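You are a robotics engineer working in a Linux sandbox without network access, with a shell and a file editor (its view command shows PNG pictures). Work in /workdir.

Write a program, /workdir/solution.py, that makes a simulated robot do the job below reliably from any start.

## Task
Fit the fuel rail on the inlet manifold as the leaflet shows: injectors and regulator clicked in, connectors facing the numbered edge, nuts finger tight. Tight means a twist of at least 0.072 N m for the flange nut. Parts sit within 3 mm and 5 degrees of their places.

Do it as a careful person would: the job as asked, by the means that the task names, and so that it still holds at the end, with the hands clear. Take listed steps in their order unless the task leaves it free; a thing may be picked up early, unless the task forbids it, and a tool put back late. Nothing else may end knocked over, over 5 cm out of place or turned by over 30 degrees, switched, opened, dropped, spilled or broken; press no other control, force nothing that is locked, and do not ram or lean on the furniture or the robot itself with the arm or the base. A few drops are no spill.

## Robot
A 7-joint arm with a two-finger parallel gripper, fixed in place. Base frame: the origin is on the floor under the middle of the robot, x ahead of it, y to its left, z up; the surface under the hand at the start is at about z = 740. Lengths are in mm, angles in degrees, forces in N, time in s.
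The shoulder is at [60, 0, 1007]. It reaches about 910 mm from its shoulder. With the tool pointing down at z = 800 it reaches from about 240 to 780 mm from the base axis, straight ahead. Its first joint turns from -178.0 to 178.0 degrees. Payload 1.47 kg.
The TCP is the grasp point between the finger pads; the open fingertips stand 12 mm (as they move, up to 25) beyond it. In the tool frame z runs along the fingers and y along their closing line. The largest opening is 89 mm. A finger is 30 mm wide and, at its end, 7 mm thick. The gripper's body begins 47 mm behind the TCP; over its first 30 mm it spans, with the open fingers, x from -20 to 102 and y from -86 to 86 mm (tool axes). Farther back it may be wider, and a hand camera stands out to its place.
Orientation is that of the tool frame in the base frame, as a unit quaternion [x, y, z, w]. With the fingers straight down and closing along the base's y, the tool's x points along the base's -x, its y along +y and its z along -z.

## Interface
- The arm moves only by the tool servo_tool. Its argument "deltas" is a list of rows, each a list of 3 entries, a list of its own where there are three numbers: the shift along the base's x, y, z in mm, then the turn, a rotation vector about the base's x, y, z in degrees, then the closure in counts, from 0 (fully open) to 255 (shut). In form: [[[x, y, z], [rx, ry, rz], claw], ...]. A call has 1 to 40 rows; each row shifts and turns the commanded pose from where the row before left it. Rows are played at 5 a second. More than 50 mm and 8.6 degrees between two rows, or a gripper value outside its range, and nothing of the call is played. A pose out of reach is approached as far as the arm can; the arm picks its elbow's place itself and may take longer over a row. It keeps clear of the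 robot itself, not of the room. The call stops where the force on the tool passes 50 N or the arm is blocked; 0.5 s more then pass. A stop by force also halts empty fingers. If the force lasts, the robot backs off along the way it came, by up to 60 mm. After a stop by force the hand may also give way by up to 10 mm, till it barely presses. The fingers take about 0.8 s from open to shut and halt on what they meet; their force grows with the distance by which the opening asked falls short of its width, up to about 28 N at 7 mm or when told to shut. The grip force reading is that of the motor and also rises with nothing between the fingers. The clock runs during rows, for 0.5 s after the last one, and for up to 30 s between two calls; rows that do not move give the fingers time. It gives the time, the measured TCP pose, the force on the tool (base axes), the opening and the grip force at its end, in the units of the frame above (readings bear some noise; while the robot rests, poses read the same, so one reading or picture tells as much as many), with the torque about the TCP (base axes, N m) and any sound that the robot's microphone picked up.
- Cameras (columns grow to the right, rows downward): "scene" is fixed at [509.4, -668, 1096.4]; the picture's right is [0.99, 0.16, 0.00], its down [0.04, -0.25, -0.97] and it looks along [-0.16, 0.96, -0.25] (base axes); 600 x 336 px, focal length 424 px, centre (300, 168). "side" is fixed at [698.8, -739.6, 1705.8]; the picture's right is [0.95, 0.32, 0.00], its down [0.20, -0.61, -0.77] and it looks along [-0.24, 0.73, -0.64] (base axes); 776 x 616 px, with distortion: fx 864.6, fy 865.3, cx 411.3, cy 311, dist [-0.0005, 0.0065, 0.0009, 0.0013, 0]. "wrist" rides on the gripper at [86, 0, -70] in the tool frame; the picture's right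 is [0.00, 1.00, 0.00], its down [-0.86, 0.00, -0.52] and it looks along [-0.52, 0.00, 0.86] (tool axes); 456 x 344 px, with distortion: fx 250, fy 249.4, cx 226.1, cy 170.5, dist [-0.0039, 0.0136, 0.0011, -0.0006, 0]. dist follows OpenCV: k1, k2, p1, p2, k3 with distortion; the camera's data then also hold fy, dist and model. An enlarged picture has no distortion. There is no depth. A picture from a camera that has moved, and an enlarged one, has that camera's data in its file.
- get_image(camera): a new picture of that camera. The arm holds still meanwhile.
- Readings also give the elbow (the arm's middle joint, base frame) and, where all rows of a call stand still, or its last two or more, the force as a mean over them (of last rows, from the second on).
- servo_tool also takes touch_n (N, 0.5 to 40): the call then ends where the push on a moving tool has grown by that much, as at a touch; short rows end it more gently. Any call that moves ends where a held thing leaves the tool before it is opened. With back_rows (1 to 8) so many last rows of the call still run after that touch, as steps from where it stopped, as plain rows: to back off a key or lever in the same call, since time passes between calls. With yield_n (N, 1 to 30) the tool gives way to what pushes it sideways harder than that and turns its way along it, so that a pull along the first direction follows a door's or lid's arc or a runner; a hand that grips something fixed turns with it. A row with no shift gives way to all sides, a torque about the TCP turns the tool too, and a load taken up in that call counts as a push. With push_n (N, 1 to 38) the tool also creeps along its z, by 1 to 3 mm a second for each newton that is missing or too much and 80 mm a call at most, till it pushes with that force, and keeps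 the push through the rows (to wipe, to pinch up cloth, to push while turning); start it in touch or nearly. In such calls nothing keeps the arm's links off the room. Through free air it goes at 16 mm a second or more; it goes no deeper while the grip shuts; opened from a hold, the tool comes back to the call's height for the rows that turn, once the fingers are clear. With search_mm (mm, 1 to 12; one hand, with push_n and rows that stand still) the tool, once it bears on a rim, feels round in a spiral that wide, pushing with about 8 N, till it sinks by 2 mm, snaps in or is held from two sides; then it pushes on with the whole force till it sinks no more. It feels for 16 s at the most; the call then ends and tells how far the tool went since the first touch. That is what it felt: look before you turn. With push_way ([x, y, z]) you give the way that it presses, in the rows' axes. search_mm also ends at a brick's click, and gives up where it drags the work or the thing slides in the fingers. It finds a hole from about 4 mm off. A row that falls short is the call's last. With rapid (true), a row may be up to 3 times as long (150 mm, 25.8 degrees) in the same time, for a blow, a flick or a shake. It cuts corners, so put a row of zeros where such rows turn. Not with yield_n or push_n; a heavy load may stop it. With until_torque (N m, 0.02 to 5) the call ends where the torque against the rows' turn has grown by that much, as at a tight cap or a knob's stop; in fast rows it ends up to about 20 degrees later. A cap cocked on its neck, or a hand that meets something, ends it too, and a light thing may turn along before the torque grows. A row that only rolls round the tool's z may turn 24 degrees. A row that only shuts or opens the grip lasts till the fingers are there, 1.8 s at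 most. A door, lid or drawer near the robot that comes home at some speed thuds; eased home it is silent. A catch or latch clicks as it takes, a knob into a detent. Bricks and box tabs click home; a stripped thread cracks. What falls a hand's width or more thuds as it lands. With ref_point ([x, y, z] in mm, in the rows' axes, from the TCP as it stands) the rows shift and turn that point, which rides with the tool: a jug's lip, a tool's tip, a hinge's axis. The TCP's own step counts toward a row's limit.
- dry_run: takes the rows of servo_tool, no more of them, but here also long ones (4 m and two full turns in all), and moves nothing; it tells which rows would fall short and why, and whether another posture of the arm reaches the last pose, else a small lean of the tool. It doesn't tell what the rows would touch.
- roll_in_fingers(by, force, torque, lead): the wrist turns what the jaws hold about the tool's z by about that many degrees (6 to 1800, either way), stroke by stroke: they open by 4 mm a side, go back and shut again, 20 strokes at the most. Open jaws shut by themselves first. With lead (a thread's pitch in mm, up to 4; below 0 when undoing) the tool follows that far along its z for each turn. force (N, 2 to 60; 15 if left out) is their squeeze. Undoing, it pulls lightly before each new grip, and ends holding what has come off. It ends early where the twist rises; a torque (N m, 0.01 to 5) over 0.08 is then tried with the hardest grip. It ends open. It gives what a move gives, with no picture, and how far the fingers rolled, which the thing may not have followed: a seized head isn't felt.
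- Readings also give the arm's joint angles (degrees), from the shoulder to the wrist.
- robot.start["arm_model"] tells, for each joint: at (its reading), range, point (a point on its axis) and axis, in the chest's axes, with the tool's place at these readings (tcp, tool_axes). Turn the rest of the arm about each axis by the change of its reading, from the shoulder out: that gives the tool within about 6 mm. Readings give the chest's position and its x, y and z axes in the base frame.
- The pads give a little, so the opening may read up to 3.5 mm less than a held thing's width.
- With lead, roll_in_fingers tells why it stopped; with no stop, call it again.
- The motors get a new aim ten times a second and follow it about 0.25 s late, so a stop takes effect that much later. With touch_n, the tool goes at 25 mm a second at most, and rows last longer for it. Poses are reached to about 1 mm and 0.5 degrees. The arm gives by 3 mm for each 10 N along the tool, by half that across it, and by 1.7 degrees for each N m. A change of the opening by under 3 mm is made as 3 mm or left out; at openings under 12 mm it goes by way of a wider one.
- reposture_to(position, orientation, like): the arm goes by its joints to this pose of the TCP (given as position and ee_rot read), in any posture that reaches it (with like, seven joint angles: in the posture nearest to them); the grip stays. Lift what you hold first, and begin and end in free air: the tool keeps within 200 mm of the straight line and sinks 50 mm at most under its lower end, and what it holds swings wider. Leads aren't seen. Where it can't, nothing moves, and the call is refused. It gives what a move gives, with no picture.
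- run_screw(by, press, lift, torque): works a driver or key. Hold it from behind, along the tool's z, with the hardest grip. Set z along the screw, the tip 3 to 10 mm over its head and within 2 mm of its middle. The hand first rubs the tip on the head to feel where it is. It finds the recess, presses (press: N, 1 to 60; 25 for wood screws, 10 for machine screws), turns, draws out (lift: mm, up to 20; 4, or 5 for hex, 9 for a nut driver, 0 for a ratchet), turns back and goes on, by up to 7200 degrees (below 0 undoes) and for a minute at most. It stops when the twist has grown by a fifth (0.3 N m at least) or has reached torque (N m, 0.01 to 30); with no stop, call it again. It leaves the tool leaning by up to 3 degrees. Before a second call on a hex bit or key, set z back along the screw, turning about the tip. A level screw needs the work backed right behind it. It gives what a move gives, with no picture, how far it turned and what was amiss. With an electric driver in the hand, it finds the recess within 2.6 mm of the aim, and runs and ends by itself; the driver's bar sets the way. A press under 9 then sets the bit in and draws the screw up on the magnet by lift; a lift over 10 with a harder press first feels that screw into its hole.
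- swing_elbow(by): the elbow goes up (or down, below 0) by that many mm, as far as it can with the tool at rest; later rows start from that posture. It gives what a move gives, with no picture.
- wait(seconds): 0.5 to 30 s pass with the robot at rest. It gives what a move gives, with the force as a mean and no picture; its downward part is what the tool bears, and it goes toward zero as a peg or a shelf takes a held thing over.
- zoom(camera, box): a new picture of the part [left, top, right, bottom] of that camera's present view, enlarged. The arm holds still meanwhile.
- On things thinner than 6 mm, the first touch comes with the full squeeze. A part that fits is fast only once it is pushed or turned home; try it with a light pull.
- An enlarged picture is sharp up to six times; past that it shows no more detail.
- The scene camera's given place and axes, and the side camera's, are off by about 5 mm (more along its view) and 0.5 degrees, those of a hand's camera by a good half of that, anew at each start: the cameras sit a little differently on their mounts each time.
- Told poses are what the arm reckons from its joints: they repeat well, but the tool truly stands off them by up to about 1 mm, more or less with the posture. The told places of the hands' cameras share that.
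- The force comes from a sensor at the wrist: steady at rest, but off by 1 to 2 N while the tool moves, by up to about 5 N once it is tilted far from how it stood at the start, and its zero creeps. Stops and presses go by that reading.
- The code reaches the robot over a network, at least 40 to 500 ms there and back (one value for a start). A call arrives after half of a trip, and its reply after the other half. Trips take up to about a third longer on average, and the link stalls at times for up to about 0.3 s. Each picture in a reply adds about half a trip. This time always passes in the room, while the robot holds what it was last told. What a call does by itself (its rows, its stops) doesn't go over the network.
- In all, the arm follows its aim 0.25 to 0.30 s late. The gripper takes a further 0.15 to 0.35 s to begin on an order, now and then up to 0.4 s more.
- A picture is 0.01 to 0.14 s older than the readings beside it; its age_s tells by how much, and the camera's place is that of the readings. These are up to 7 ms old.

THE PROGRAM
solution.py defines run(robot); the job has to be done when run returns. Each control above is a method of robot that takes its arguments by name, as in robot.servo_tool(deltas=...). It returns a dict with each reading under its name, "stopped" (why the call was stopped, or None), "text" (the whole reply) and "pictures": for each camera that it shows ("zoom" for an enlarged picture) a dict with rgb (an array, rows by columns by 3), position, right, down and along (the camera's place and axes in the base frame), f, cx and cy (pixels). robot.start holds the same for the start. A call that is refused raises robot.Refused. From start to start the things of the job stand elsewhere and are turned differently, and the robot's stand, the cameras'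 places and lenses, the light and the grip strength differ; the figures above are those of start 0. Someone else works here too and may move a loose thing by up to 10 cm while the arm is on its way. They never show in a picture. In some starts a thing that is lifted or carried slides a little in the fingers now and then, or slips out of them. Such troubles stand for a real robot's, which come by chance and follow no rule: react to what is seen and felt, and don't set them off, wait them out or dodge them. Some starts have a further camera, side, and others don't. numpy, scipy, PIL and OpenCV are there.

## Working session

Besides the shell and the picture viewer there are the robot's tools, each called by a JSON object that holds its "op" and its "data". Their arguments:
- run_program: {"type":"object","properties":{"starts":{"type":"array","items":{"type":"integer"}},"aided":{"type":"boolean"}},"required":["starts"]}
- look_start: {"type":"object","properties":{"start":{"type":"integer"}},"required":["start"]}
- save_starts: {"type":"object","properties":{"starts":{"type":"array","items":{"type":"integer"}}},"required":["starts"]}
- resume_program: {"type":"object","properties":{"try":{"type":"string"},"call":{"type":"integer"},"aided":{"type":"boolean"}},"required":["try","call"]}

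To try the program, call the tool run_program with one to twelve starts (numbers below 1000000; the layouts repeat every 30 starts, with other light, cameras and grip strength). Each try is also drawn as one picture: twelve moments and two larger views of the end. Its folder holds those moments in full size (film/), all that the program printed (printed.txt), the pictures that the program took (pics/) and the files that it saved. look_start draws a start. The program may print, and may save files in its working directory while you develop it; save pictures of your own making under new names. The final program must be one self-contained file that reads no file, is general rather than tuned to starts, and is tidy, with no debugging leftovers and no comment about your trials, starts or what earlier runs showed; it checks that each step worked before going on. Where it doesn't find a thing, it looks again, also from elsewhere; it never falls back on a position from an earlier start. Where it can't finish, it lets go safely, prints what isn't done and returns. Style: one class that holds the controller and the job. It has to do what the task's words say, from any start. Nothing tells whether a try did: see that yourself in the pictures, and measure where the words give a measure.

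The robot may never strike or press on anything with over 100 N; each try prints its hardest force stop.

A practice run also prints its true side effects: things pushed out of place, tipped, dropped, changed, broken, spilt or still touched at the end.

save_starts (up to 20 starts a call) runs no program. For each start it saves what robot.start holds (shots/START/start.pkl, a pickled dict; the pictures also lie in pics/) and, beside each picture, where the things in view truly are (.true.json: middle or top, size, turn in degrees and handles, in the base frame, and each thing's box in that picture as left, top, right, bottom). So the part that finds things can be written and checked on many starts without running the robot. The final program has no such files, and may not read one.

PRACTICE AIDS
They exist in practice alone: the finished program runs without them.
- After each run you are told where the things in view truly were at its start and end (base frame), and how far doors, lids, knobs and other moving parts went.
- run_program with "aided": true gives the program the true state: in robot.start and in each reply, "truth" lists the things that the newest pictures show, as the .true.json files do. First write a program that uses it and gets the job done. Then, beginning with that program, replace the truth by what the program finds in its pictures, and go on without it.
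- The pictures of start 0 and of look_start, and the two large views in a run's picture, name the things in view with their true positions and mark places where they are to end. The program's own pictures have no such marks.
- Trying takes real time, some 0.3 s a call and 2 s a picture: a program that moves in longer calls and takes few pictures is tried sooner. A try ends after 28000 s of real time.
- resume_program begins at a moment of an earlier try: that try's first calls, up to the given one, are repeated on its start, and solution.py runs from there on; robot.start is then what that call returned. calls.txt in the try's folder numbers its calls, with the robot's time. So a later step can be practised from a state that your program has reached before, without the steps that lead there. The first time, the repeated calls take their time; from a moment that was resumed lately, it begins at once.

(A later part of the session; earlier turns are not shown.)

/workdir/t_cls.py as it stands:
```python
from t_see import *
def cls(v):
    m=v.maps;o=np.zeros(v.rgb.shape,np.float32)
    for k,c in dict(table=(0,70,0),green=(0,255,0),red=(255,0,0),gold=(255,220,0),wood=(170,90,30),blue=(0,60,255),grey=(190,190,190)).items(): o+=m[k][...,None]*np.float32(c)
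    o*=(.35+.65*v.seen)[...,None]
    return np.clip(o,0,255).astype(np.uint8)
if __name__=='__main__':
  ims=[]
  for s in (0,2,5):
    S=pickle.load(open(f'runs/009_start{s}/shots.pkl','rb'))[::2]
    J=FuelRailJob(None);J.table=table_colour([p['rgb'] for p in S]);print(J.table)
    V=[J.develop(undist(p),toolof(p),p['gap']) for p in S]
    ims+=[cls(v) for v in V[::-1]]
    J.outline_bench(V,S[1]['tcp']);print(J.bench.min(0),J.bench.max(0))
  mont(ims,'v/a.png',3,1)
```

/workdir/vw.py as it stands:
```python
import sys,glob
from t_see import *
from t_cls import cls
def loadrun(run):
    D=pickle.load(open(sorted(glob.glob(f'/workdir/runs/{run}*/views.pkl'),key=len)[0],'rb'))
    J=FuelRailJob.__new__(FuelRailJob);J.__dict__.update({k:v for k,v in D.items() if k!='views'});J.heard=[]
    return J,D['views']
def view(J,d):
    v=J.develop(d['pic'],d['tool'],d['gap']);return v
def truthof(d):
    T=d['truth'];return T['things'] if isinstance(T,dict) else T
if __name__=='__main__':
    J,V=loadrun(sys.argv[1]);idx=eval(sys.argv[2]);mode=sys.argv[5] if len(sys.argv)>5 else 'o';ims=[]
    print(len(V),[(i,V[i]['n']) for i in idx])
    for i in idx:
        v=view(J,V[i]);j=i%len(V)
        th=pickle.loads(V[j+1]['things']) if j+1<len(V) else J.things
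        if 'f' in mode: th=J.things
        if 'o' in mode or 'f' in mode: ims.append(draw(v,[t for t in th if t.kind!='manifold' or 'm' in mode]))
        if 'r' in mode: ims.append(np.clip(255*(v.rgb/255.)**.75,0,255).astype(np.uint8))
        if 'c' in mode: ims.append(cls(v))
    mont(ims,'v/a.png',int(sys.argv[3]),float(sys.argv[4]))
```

View /workdir/v/a.png

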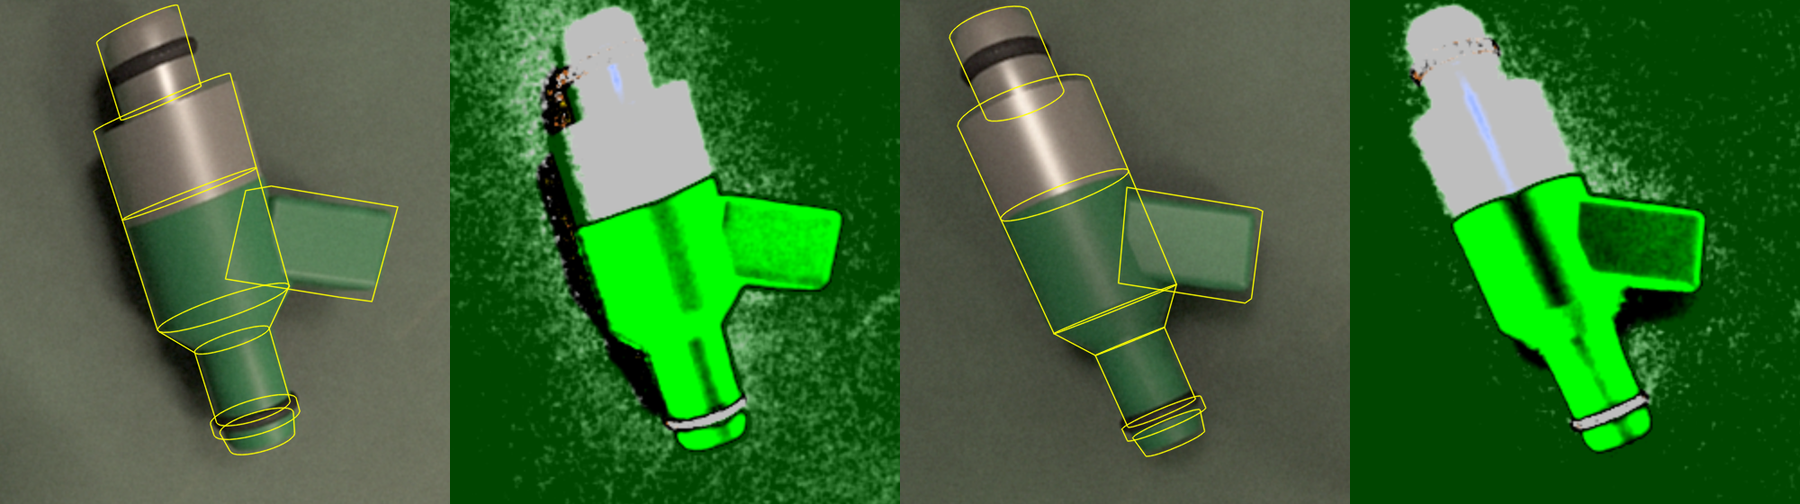

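```bash
cd /workdir; ls; wc -l job.py harness.py vw.py
```

```text
__pycache__
ba.py
c1.py
c2.py
cam.py
dev.py
g1.py
g2.py
g3.py
g4.py
harness.py
job.py
kin.py
lay.py
m1.py
mont.py
pics
runs
sh.py
shots
solution.py
start0
t_cls.py
t_ih.py
t_see.py
t_sh.py
t_sv.py
v
vw.py
 1158 job.py
   64 harness.py
   22 vw.py
 1244 total
```

```bash
cd /workdir; sed -n 1,420p job.py
```

```text
"""Fits the fuel rail on the inlet manifold: injectors, spacers, rail, nuts, regulator.

Lengths are in mm and angles in degrees. A pose is a 4 x 4 matrix in the base frame.
Everything is found and measured with the wrist camera.
"""
from itertools import product
from types import SimpleNamespace as Record

import cv2
import numpy as np
from numpy.linalg import inv, norm
from scipy.optimize import least_squares
from scipy.spatial.transform import Rotation


# ---------------------------------------------------------------- geometry

def shift(x=0.0, y=0.0, z=0.0):
    x, y, z = np.broadcast_arrays(x, y, z)
    pose = np.tile(np.eye(4), x.shape + (1, 1))
    pose[..., :3, 3] = np.stack([x, y, z], -1)
    return pose


def turn(x=0.0, y=0.0, z=0.0):
    """The rotation with this rotation vector."""
    vector = np.stack(np.broadcast_arrays(x, y, z), -1)
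    pose = np.tile(np.eye(4), vector.shape[:-1] + (1, 1))
    matrices = Rotation.from_rotvec(vector.reshape(-1, 3), degrees=True).as_matrix()
    pose[..., :3, :3] = matrices.reshape(vector.shape + (3,))
    return pose


def frame(x, y, z, origin=(0, 0, 0)):
    pose = np.eye(4)
    pose[:3] = np.column_stack([x, y, z, origin])
    return pose


def apply(pose, points):
    points = np.asarray(points, float)
    if points.ndim == 1:
        return pose[..., :3, :3] @ points + pose[..., :3, 3]
    return points @ np.swapaxes(pose[..., :3, :3], -1, -2) + pose[..., None, :3, 3]


def spin(start, goal):
    """The rotation vector that leads from one pose's orientation to another's."""
    relative = goal[..., :3, :3] @ np.swapaxes(start[..., :3, :3], -1, -2)
    return Rotation.from_matrix(relative).as_rotvec(degrees=True)


def unit(vector):
    return vector / (norm(vector, axis=-1, keepdims=True) + 1e-12)


def heading(vector):
    return np.degrees(np.arctan2(vector[..., 1], vector[..., 0]))


def wrap(angle):
    return (angle + 180) % 360 - 180


def ramp(value, low, high):
    return np.clip((value - low) / (high - low), 0, 1)


def downward(yaw, lean=0.0):
    """The tool pointing down with its camera toward yaw, its tip leaning the same way."""
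    return turn(z=yaw) @ turn(y=-np.asarray(lean, float)) @ turn(x=180)


# ---------------------------------------------------------------- shapes

def box(colour, x, y, z, pose=np.eye(4)):
    limits = np.array([x, y, z], float)
    return Record(colour=colour, round=False, half=np.ptp(limits, axis=1) / 2,
                  pose=pose @ shift(*limits.mean(1)), corners=apply(pose, list(product(x, y, z))))


def rod(colour, z, radius, pose=np.eye(4), top=None, sides=32):
    """A cylinder along z, or a cone if its top has another radius."""
    radii = (radius, radius if top is None else top)
    angles = np.linspace(0, 2 * np.pi, sides, endpoint=False)
    corners = [(r * np.cos(a), r * np.sin(a), h) for r, h in zip(radii, z) for a in angles]
    return Record(colour=colour, round=True, half=np.array([max(radii), (z[1] - z[0]) / 2]),
                  pose=pose @ shift(z=np.mean(z)), corners=apply(pose, corners))


def distance(solid, pose, points):
    """How far the points lie outside a solid of a thing that has this pose."""
    local = apply(inv(pose @ solid.pose), points)
    if solid.round:
        local = np.stack([np.hypot(local[:, 0], local[:, 1]), local[:, 2]], -1)
    excess = abs(local) - solid.half
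    return norm(np.maximum(excess, 0), axis=1) + np.minimum(excess.max(1), 0)


TABLE = 740.0
UP = np.array([0.0, 0.0, 1.0])

# The manifold's frame lies on the table under the middle of the row of bosses: x runs from
# boss 1 to boss 4 and -y points at the numbered edge. A fitted part has the same axes.
BOSSES = [np.array([x, 0, 45]) for x in (-144.75, -48.25, 48.25, 144.75)]
STUDS = [np.array([x, 32.2, 133.5]) for x in (-96.5, 96.5)]
POST_TOP = 94.0
TABS = [np.array([x, 32.2, 32]) for x in (-96.5, 96.5)]
SOCKET = np.array([169.3, 0, 44])

SHAPES = {
    'injector': [
        rod('grey', (0, 11.5), 6.2), rod('grey', (11.5, 25.5), 10.5),
        rod('green', (25.5, 44), 10.5), rod('green', (44, 49.5), 10.5, top=6),
        rod('green', (49.5, 62), 6), rod('black', (62, 64), 7), rod('green', (64, 67.5), 6, top=5.3),
        box('green', (-6, 6), (-7, 7), (8, 27.5), shift(z=30.7) @ turn(x=60))],
    'regulator': [
        rod('spigot', (0, 10.5), 6.1), rod('gold', (10.5, 16), 12, top=19), rod('gold', (16, 26), 19),
        rod('gold', (26, 30.5), 21), rod('gold', (30.5, 44.5), 18.7),
        rod('gold', (44.5, 48.5), 18.7, top=12), rod('gold', (48.5, 61.5), 2.5)],
    'spacer': [rod('grey', (0, 20), 9.5)],
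    'nut': [rod('grey', (0, 2), 8.2), rod('grey', (2, 10), 6.9)],
    'rail': [
        box('red', (-189, 185), (-11, 11), (12, 32)),
        rod('red', (32, 44), 11, shift(SOCKET[0])),
        rod('inlet', (189, 216), 5, shift(z=22) @ turn(y=-90)),
        *[rod('red', (0, 12), 10.5, shift(x)) for x, _, _ in BOSSES],
        *[box('red', (x - 11, x + 11), (11, y), (26, 32)) for x, y, _ in TABS],
        *[rod('red', (26, 32), 11, shift(x, y)) for x, y, _ in TABS]],
    'injector block': [box('wood', (-62, 62), (-58, 58), (0, 22))],
    'regulator block': [box('wood', (-40, 40), (-40, 40), (0, 22))],
    'leaflet': [
        box('paper', (-210, 210), (0, 3), (0, 306), turn(x=-30)),
        box('foot', (-210, 210), (3, 193), (0, 2))],
    'manifold': [
        box('blue', (-222, 222), (-33, 101), (0, 6)), box('cast', (-193, 193), (-19, 72), (6, 20)),
        box('cast', (-183, 183), (118, 127), (30, 101)),
        *[rod('cast', (20, z), 13.3, shift(x)) for x, _, z in BOSSES],
        *[rod('cast', (20, 72), 19, shift(x, 40)) for x, _, _ in BOSSES],
        *[rod('cast', (32, 118), 20, shift(x, 0, 65) @ turn(x=-90)) for x, _, _ in BOSSES],
        *[rod('cast', (20, POST_TOP), 8, shift(x, y)) for x, y, _ in STUDS],
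        *[rod('cast', (POST_TOP, z), 4, shift(x, y)) for x, y, z in STUDS]]}
CORNERS = {kind: np.vstack([s.corners for s in solids]) for kind, solids in SHAPES.items()}
MIDDLE = {kind: (points.min(0) + points.max(0)) / 2 for kind, points in CORNERS.items()}
MIDDLE['injector'][1] = MIDDLE['rail'][1] = 0
RADIUS = {kind: norm(points - MIDDLE[kind], axis=1).max() for kind, points in CORNERS.items()}

# How each kind is searched for: how many there are, its colours, the height at which these
# lie, the turns to try and the ways in which it can rest.
UPRIGHT = [np.eye(4)]
LOOKS = {
    'manifold': Record(count=1, tries=3, colours=['blue'], height=6, yaws=range(0, 360, 3), rests=UPRIGHT),
    'injector block': Record(count=1, tries=4, colours=['wood'], height=22, yaws=range(0, 180, 6), rests=UPRIGHT),
    'regulator block': Record(count=1, tries=4, colours=['wood'], height=22, yaws=range(0, 90, 6), rests=UPRIGHT),
    'rail': Record(count=1, tries=3, colours=['red'], height=28, yaws=range(0, 360, 3), rests=UPRIGHT),
    'regulator': Record(count=1, tries=3, colours=['gold'], height=21, yaws=range(0, 360, 12),
                        rests=[turn(y=tilt) for tilt in (90, 51, 133)]),
    'injector': Record(count=4, tries=8, colours=['green', 'grey'], height=11, yaws=range(0, 360, 10),
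                       rests=[turn(y=90) @ turn(z=-roll) for roll in (0, 55, 90, 125, 180)]),
    'spacer': Record(count=2, tries=14, colours=['grey'], height=10, yaws=[0], rests=UPRIGHT),
    'nut': Record(count=2, tries=14, colours=['grey'], height=4, yaws=[0], rests=UPRIGHT)}
TINY = ('spacer', 'nut')

# Where the fingers can pinch each kind: a point and the closing directions in its own frame,
# its width there, and what it costs to choose that pinch.
AROUND = turn(z=np.arange(0, 360, 15))[:, :3, 0]
X, Y, Z = np.eye(3)
PINCHES = {
    'injector': [((0, -8.4, 38.5), [Y, -Y], 37.8, 0), ((0, 0, 38), [X, -X], 21, 0),
                 ((0, 0, 20), AROUND, 21, 6), ((0, 0, 33.75), [Z, -Z], 67.5, 8), ((0, 0, 54), AROUND, 12, 14)],
    'regulator': [((0, 0, 28.3), AROUND, 42, 0), ((0, 0, 30.75), [Z, -Z], 61.5, 14)],
    'spacer': [((0, 0, 13), AROUND, 19, 0)],
    'nut': [((0, 0, 7), AROUND, 13.8, 0)],
    'rail': [((x, 0, 22), [Y, -Y], 22, abs(x) / 6) for x in (0, -20, 20, -45, 45)]}
HOLES = {'injector block': ([(4 + x, y, 22) for x in (-30, 30) for y in (-29, 29)], 7.5),
         'regulator block': ([(0, 0, 22)], 6.7)}


def thing(kind, pose, fixed=False):
    return Record(kind=kind, pose=pose, fixed=fixed, score=1.0)


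def middle(item):
    return apply(item.pose, MIDDLE[item.kind])


def resting(kind, attitude):
    """The pose of a thing that rests on z = 0 in this attitude, its middle over the origin."""
    pose = attitude @ shift(*-MIDDLE[kind])
    return shift(z=-apply(pose, CORNERS[kind])[:, 2].min()) @ pose


# ---------------------------------------------------------------- the hand

FULL_GAP = 88.8
STILL = [(np.zeros(3), np.zeros(3))]
PECKS = [(0, 0)] + [tuple(radius * turn(z=angle)[:2, 0]) for radius, count in ((1.7, 6), (3.3, 12))
                    for angle in np.arange(count) * 360 / count]
CAMERA = frame([0, 1, 0], [-0.8562, 0, -0.5166], [-0.5166, 0, 0.8562], [86, 0, -70])


def fingertip(gap):
    """How far the fingertips stand beyond the TCP."""
    return np.sqrt(55 ** 2 - (gap / 2 - 8.9) ** 2) - 30.04


def hand_balls(gap):
    """Balls (x, y, z, radius) in the tool's frame that cover the hand."""
    tip, inner = fingertip(gap), gap / 2
    finger = [(x, inner + 3.5, tip - 3.5 - back, 4) for x in np.linspace(-11.5, 11.5, 5)
              for back in np.linspace(0, 33, 7)]
    finger += [(x, inner + 9, tip - 12.5 - back, 5) for x in (-3.5, 3.5) for back in range(0, 29, 7)]
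    finger += [(x, inner + 11.5, tip - 46, 8) for x in (-8, 0, 8)]
    knuckle = (inner + 20, tip - 58)
    elbow = (np.interp(gap, (19, 47, 89), (52, 64, 78)), -np.interp(gap, (19, 47, 89), (50, 58, 74)))
    finger += [(0, y, z, 12) for y, z in np.linspace(knuckle, elbow, 4)]
    finger += [(0, y, z, 15) for y, z in np.linspace(elbow, (45, -100), 4)[1:]]
    body = [(x, y, -59, 14) for x in (-12, 12) for y in np.linspace(-38, 38, 5)]
    body += [(0, y, -92, 33) for y in (-22, 22)] + [(0, y, -135, 46) for y in (-10, 10)]
    body += [(0, 0, -180, 50), (0, 0, -225, 52), (-43, 0, -95, 24), (-43, 0, -115, 24)]
    body += [(91, 0, -83, 24), (70, 0, -95, 15), (50, 0, -106, 15)]
    return np.vstack([finger, np.array(finger) * [1, -1, 1, 1], body])


def part_balls(kind):
    """Balls (x, y, z, radius) in a part's frame that cover it."""
    balls = []
    for solid in SHAPES[kind]:
        half = solid.half[[0, 0, 1]] if solid.round else solid.half
        longest = half.argmax()
        radius = np.sort(half)[1]
        for along in np.linspace(-1, 1, int(half[longest] / radius) * 2 - 1) * (half[longest] - radius):
            balls.append([*apply(solid.pose, np.eye(3)[longest] * along), radius + 2])
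    return np.array(balls)


# ---------------------------------------------------------------- pictures

def project(view, points):
    local = (np.asarray(points, float) - view.pose[:3, 3]) @ view.pose[:3, :3]
    return local[..., :2] / np.maximum(local[..., 2:], 5) * view.f + view.centre


def sample(image, view, points):
    """The image's values where a list or a grid of points appears in the view."""
    pixels = project(view, points).astype(np.float32)
    values = cv2.remap(image, np.atleast_2d(pixels[..., 0]), np.atleast_2d(pixels[..., 1]), cv2.INTER_LINEAR)
    return values.reshape(pixels.shape[:-1])


def paint(image, pixels, value):
    hull = cv2.convexHull(np.round(np.clip(pixels, -3e4, 3e4) * 8).astype(np.int32))
    cv2.fillConvexPoly(image, hull, value, shift=3)


def table_colour(pictures):
    pixels = np.vstack([cv2.blur(rgb.astype(np.float32), (5, 5)).reshape(-1, 3) for rgb in pictures])
    red, green, blue = pixels.T
    dull_green = (green > 1.1 * red) & (green < 1.5 * red) & (green > 1.1 * blue) & (green > 35)
    return np.median(pixels[dull_green], axis=0) if dull_green.any() else np.median(pixels, axis=0)


def classify(rgb, table):
    """For each colour, a map from 0 to 1. The table's colour sets the white balance."""
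    balanced = cv2.GaussianBlur(rgb.astype(np.float32), (0, 0), 0.7) * np.float32([64, 80, 70] / table)
    logs = np.log(balanced + 3)
    a, b = logs[..., 0] - logs[..., 1], logs[..., 2] - logs[..., 1]
    grey = ramp(np.hypot(a, b), 0.19, 0.09)
    return {'green': np.maximum(ramp(a, -0.35, -0.65), ramp(a, -0.25, -0.35) * ramp(balanced[..., 1] - balanced[..., 0], 28, 44)),
            'red': ramp(a, 0.3, 0.55),
            'gold': ramp(b, -0.4, -0.62) * ramp(a, -0.2, -0.05),
            'wood': ramp(a - b, 0.1, 0.26) * ramp(a, -0.02, 0.08) * ramp(a, 0.45, 0.35) * ramp(b, -0.5, -0.4),
            'blue': ramp(b - a, 0.08, 0.24) * ramp(b, 0, 0.06),
            'table': ramp(np.hypot(a + 0.2, b + 0.12), 0.16, 0.1) * ramp(balanced[..., 1], 25, 35),
            'grey': grey, 'paper': ramp(a, -0.14, -0.06) * ramp(balanced.mean(2), 62, 82),
            'light': balanced.mean(2)}


def mosaic(views, masks, colours, grid):
    """Colour maps over a level grid of points, from the views that look down most steeply."""
    total = np.full(grid.shape[:2], 1e-9, np.float32)
    maps = {colour: np.zeros_like(total) for colour in colours}
    for view, mask in zip(views, masks):
        weight = sample(mask, view, grid) * unit(view.pose[:3, 3] - grid)[..., 2].astype(np.float32) ** 20
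        total += weight
        for colour in colours:
            maps[colour] += weight * sample(view.maps[colour], view, grid)
    return {colour: maps[colour] / total for colour in colours}


def level_grid(centre, half, step):
    offsets = np.arange(-round(half / step), round(half / step) + 1) * step
    x, y = np.meshgrid(offsets, offsets)
    return centre + np.stack([x, y, 0 * x], -1)


def stencil(kind, pose, step):
    """For each colour of a thing seen from above: weights, positive on it and negative around it."""
    rim = max(2, round(np.clip(RADIUS[kind] / 8, 4, 12) / step))
    half = int(RADIUS[kind] / step) + rim
    labels = np.zeros((2 * half + 1,) * 2, np.uint8)
    colours = LOOKS[kind].colours
    for solid in sorted(SHAPES[kind], key=lambda s: (pose @ s.pose)[2, 3]):
        label = colours.index(solid.colour) + 1 if solid.colour in colours else 0
        paint(labels, apply(pose, solid.corners)[:, :2] / step + half, label)
    weights = {}
    for label, colour in enumerate(colours, 1):
        inside = np.float32(labels == label)
        around = cv2.dilate(inside, cv2.getStructuringElement(cv2.MORPH_ELLIPSE, (2 * rim + 1,) * 2)) - inside
        weights[colour] = (inside / inside.sum() - around / around.sum()) / (1 if label == 1 else 4)
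    return weights


def outline(view, item, colours):
    """Points on the visible outline of a thing's colours, with their outward normals."""
    eye = view.pose[:3, 3]
    labels = np.zeros_like(view.seen)
    edges = {colour: [] for colour in colours}
    for solid in sorted(SHAPES[item.kind], key=lambda s: -norm((item.pose @ s.pose)[:3, 3] - eye)):
        corners = apply(item.pose, solid.corners)
        pixels = project(view, corners)
        paint(labels, pixels, colours.index(solid.colour) + 1 if solid.colour in colours else 0)
        if solid.colour in colours:
            starts = corners[cv2.convexHull(np.float32(pixels), returnPoints=False)[:, 0]]
            sides = np.roll(starts, -1, 0) - starts
            normals = unit(np.cross(sides, starts - eye))
            normals *= np.sign(((starts - corners.mean(0)) * normals).sum(1))[:, None]
            marks = np.concatenate([[0], np.cumsum(norm(sides, axis=1))])
            along = np.arange(0, marks[-1], np.clip(RADIUS[item.kind] / 40, 0.7, 3))
            index = np.searchsorted(marks, along, 'right') - 1
            points = starts[index] + unit(sides[index]) * (along - marks[index])[:, None]
            edges[solid.colour].append(np.hstack([points, normals[index]]))
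    for label, colour in enumerate(colours, 1):
        points, normals = np.hsplit(np.vstack(edges[colour]), 2)
        margin = normals * max(0.8, 1.5 * norm(middle(item) - eye) / view.f)
        own = np.float32(labels == label)
        keep = (sample(own, view, points - margin) > 0.5) & (sample(own, view, points + margin) < 0.5)
        keep &= np.minimum(sample(view.open, view, points + margin), sample(view.open, view, points - margin)) > 0.9
        if keep.any():
            yield colour, points[keep], normals[keep]


def fit(item, views, slack, reach=6.0, axes=np.eye(4), colours=None):
    """Moves a thing's pose until its outline lies on the colour edges, and scores the result.

    slack: how far it may be off along and about the three axes.
    """
    colours = colours or LOOKS[item.kind].colours
    basis = np.kron(np.eye(2), axes[:3, :3])
    stiffness = np.diag(1 / np.square(slack))
    moved = np.zeros(6)
    item.score = 0.0
    for span in np.geomspace(reach, max(1.5, reach / 5), 9):
        centre = middle(item)
        rows, errors, weights, contrasts = [], [], [], []
        for view in views:
            pixel = norm(centre - view.pose[:3, 3]) / view.f
            steps = np.linspace(-1, 1, 41) * max(span, 2.5 * pixel)
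            for colour, points, normals in outline(view, item, colours):
                profile = sample(view.maps[colour], view, points[:, None] + normals[:, None] * steps[:, None])
                sums = np.cumsum(profile - 0.5, axis=1) - 0.002 * abs(np.arange(41) - 20)
                edge = sums.argmax(1)
                peak = sums.max(1)
                quality = ramp(peak, 0, 4) * ramp(peak - sums[:, -1], 0, 4)
                share = 1.0 if colour == colours[0] else 0.3
                rows.append(np.hstack([normals, np.radians(np.cross(points - centre, normals))]) @ basis)
                errors.append(steps[edge] + (steps[1] - steps[0]) / 2)
                weights.append(share * quality / (1 + (errors[-1] / (0.4 * steps[-1])) ** 2) / (0.5 + pixel) ** 2)
                if share == 1:
                    contrasts.append(profile[:, :18].mean(1) - profile[:, 23:].mean(1))
        if not contrasts:
            break
        rows, errors, weights = np.vstack(rows), np.concatenate(errors), np.concatenate(weights)
        step = np.linalg.solve(rows.T * weights @ rows + stiffness, rows.T @ (weights * errors) - stiffness @ moved)
        moved += step
        step = basis @ step
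        item.pose = shift(*(centre + step[:3])) @ turn(*step[3:]) @ shift(*-centre) @ item.pose
        item.score = float(np.concatenate(contrasts).mean())
    return item


def evidence(item, views):
    """How many more pixels of a thing's main colour than of others lie where its pose puts that colour."""
    total = 0.0
    colour = LOOKS[item.kind].colours[0]
    for view in views:
        mask = np.zeros_like(view.open)
        for solid in sorted(SHAPES[item.kind], key=lambda s: -norm((item.pose @ s.pose - view.pose)[:3, 3])):
            paint(mask, project(view, apply(item.pose, solid.corners)), float(solid.colour == colour))
        total += (mask * view.open * (view.maps[colour] - 0.35)).sum()
    return total


def shade(item, views):
    """How bright the top of a nut or a spacer is, against the table around it."""
    spokes = turn(z=np.arange(0, 360, 15))[:, :3, 0]
    top, around = middle(item) + 5.5 * spokes, item.pose[:3, 3] + 19 * spokes
    return np.median([sample(view.maps['light'], view, top).mean() / (1 + np.median(sample(view.maps['light'], view, around)))
                      for view in views if sample(view.open, view, top).mean() > 0.5] or [1])


def ring(view, centre, radius, reach, sign=1):
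    """The centre of a level circle near a point, or None. sign: 1 if it is darker inside, else -1."""
    step = 0.15
    grid = level_grid(centre, radius + reach + 1.5, step)
    light = view.maps['light']
    image = cv2.GaussianBlur(np.log(sample(light, view, grid) + 10), (0, 0), 1.2)
    slopes = np.gradient(image)[::-1]
    strength = np.hypot(*slopes)
    offsets = level_grid(np.zeros(3), radius + 1, step)
    band = np.exp(-0.5 * ((norm(offsets, axis=2) - radius) / 0.3) ** 2)
    kernels = np.float32(unit(offsets) * band[..., None] / band.sum())
    votes = sign * sum(cv2.matchTemplate(np.float32(slopes[i] / (strength + np.percentile(strength, 90) + 1e-6)),
                                         kernels[..., i].copy(), cv2.TM_CCORR) for i in (0, 1))
    row, column = np.array(np.unravel_index(votes.argmax(), votes.shape)) + len(offsets) // 2
    centre = grid[row, column]
    spokes = turn(z=np.arange(0, 360, 4))[:, :3, 0]
    design = np.column_stack([spokes[:, :2], np.ones(len(spokes))])
    steps = np.linspace(-0.9, 0.9, 45)
    for _ in range(2):
```

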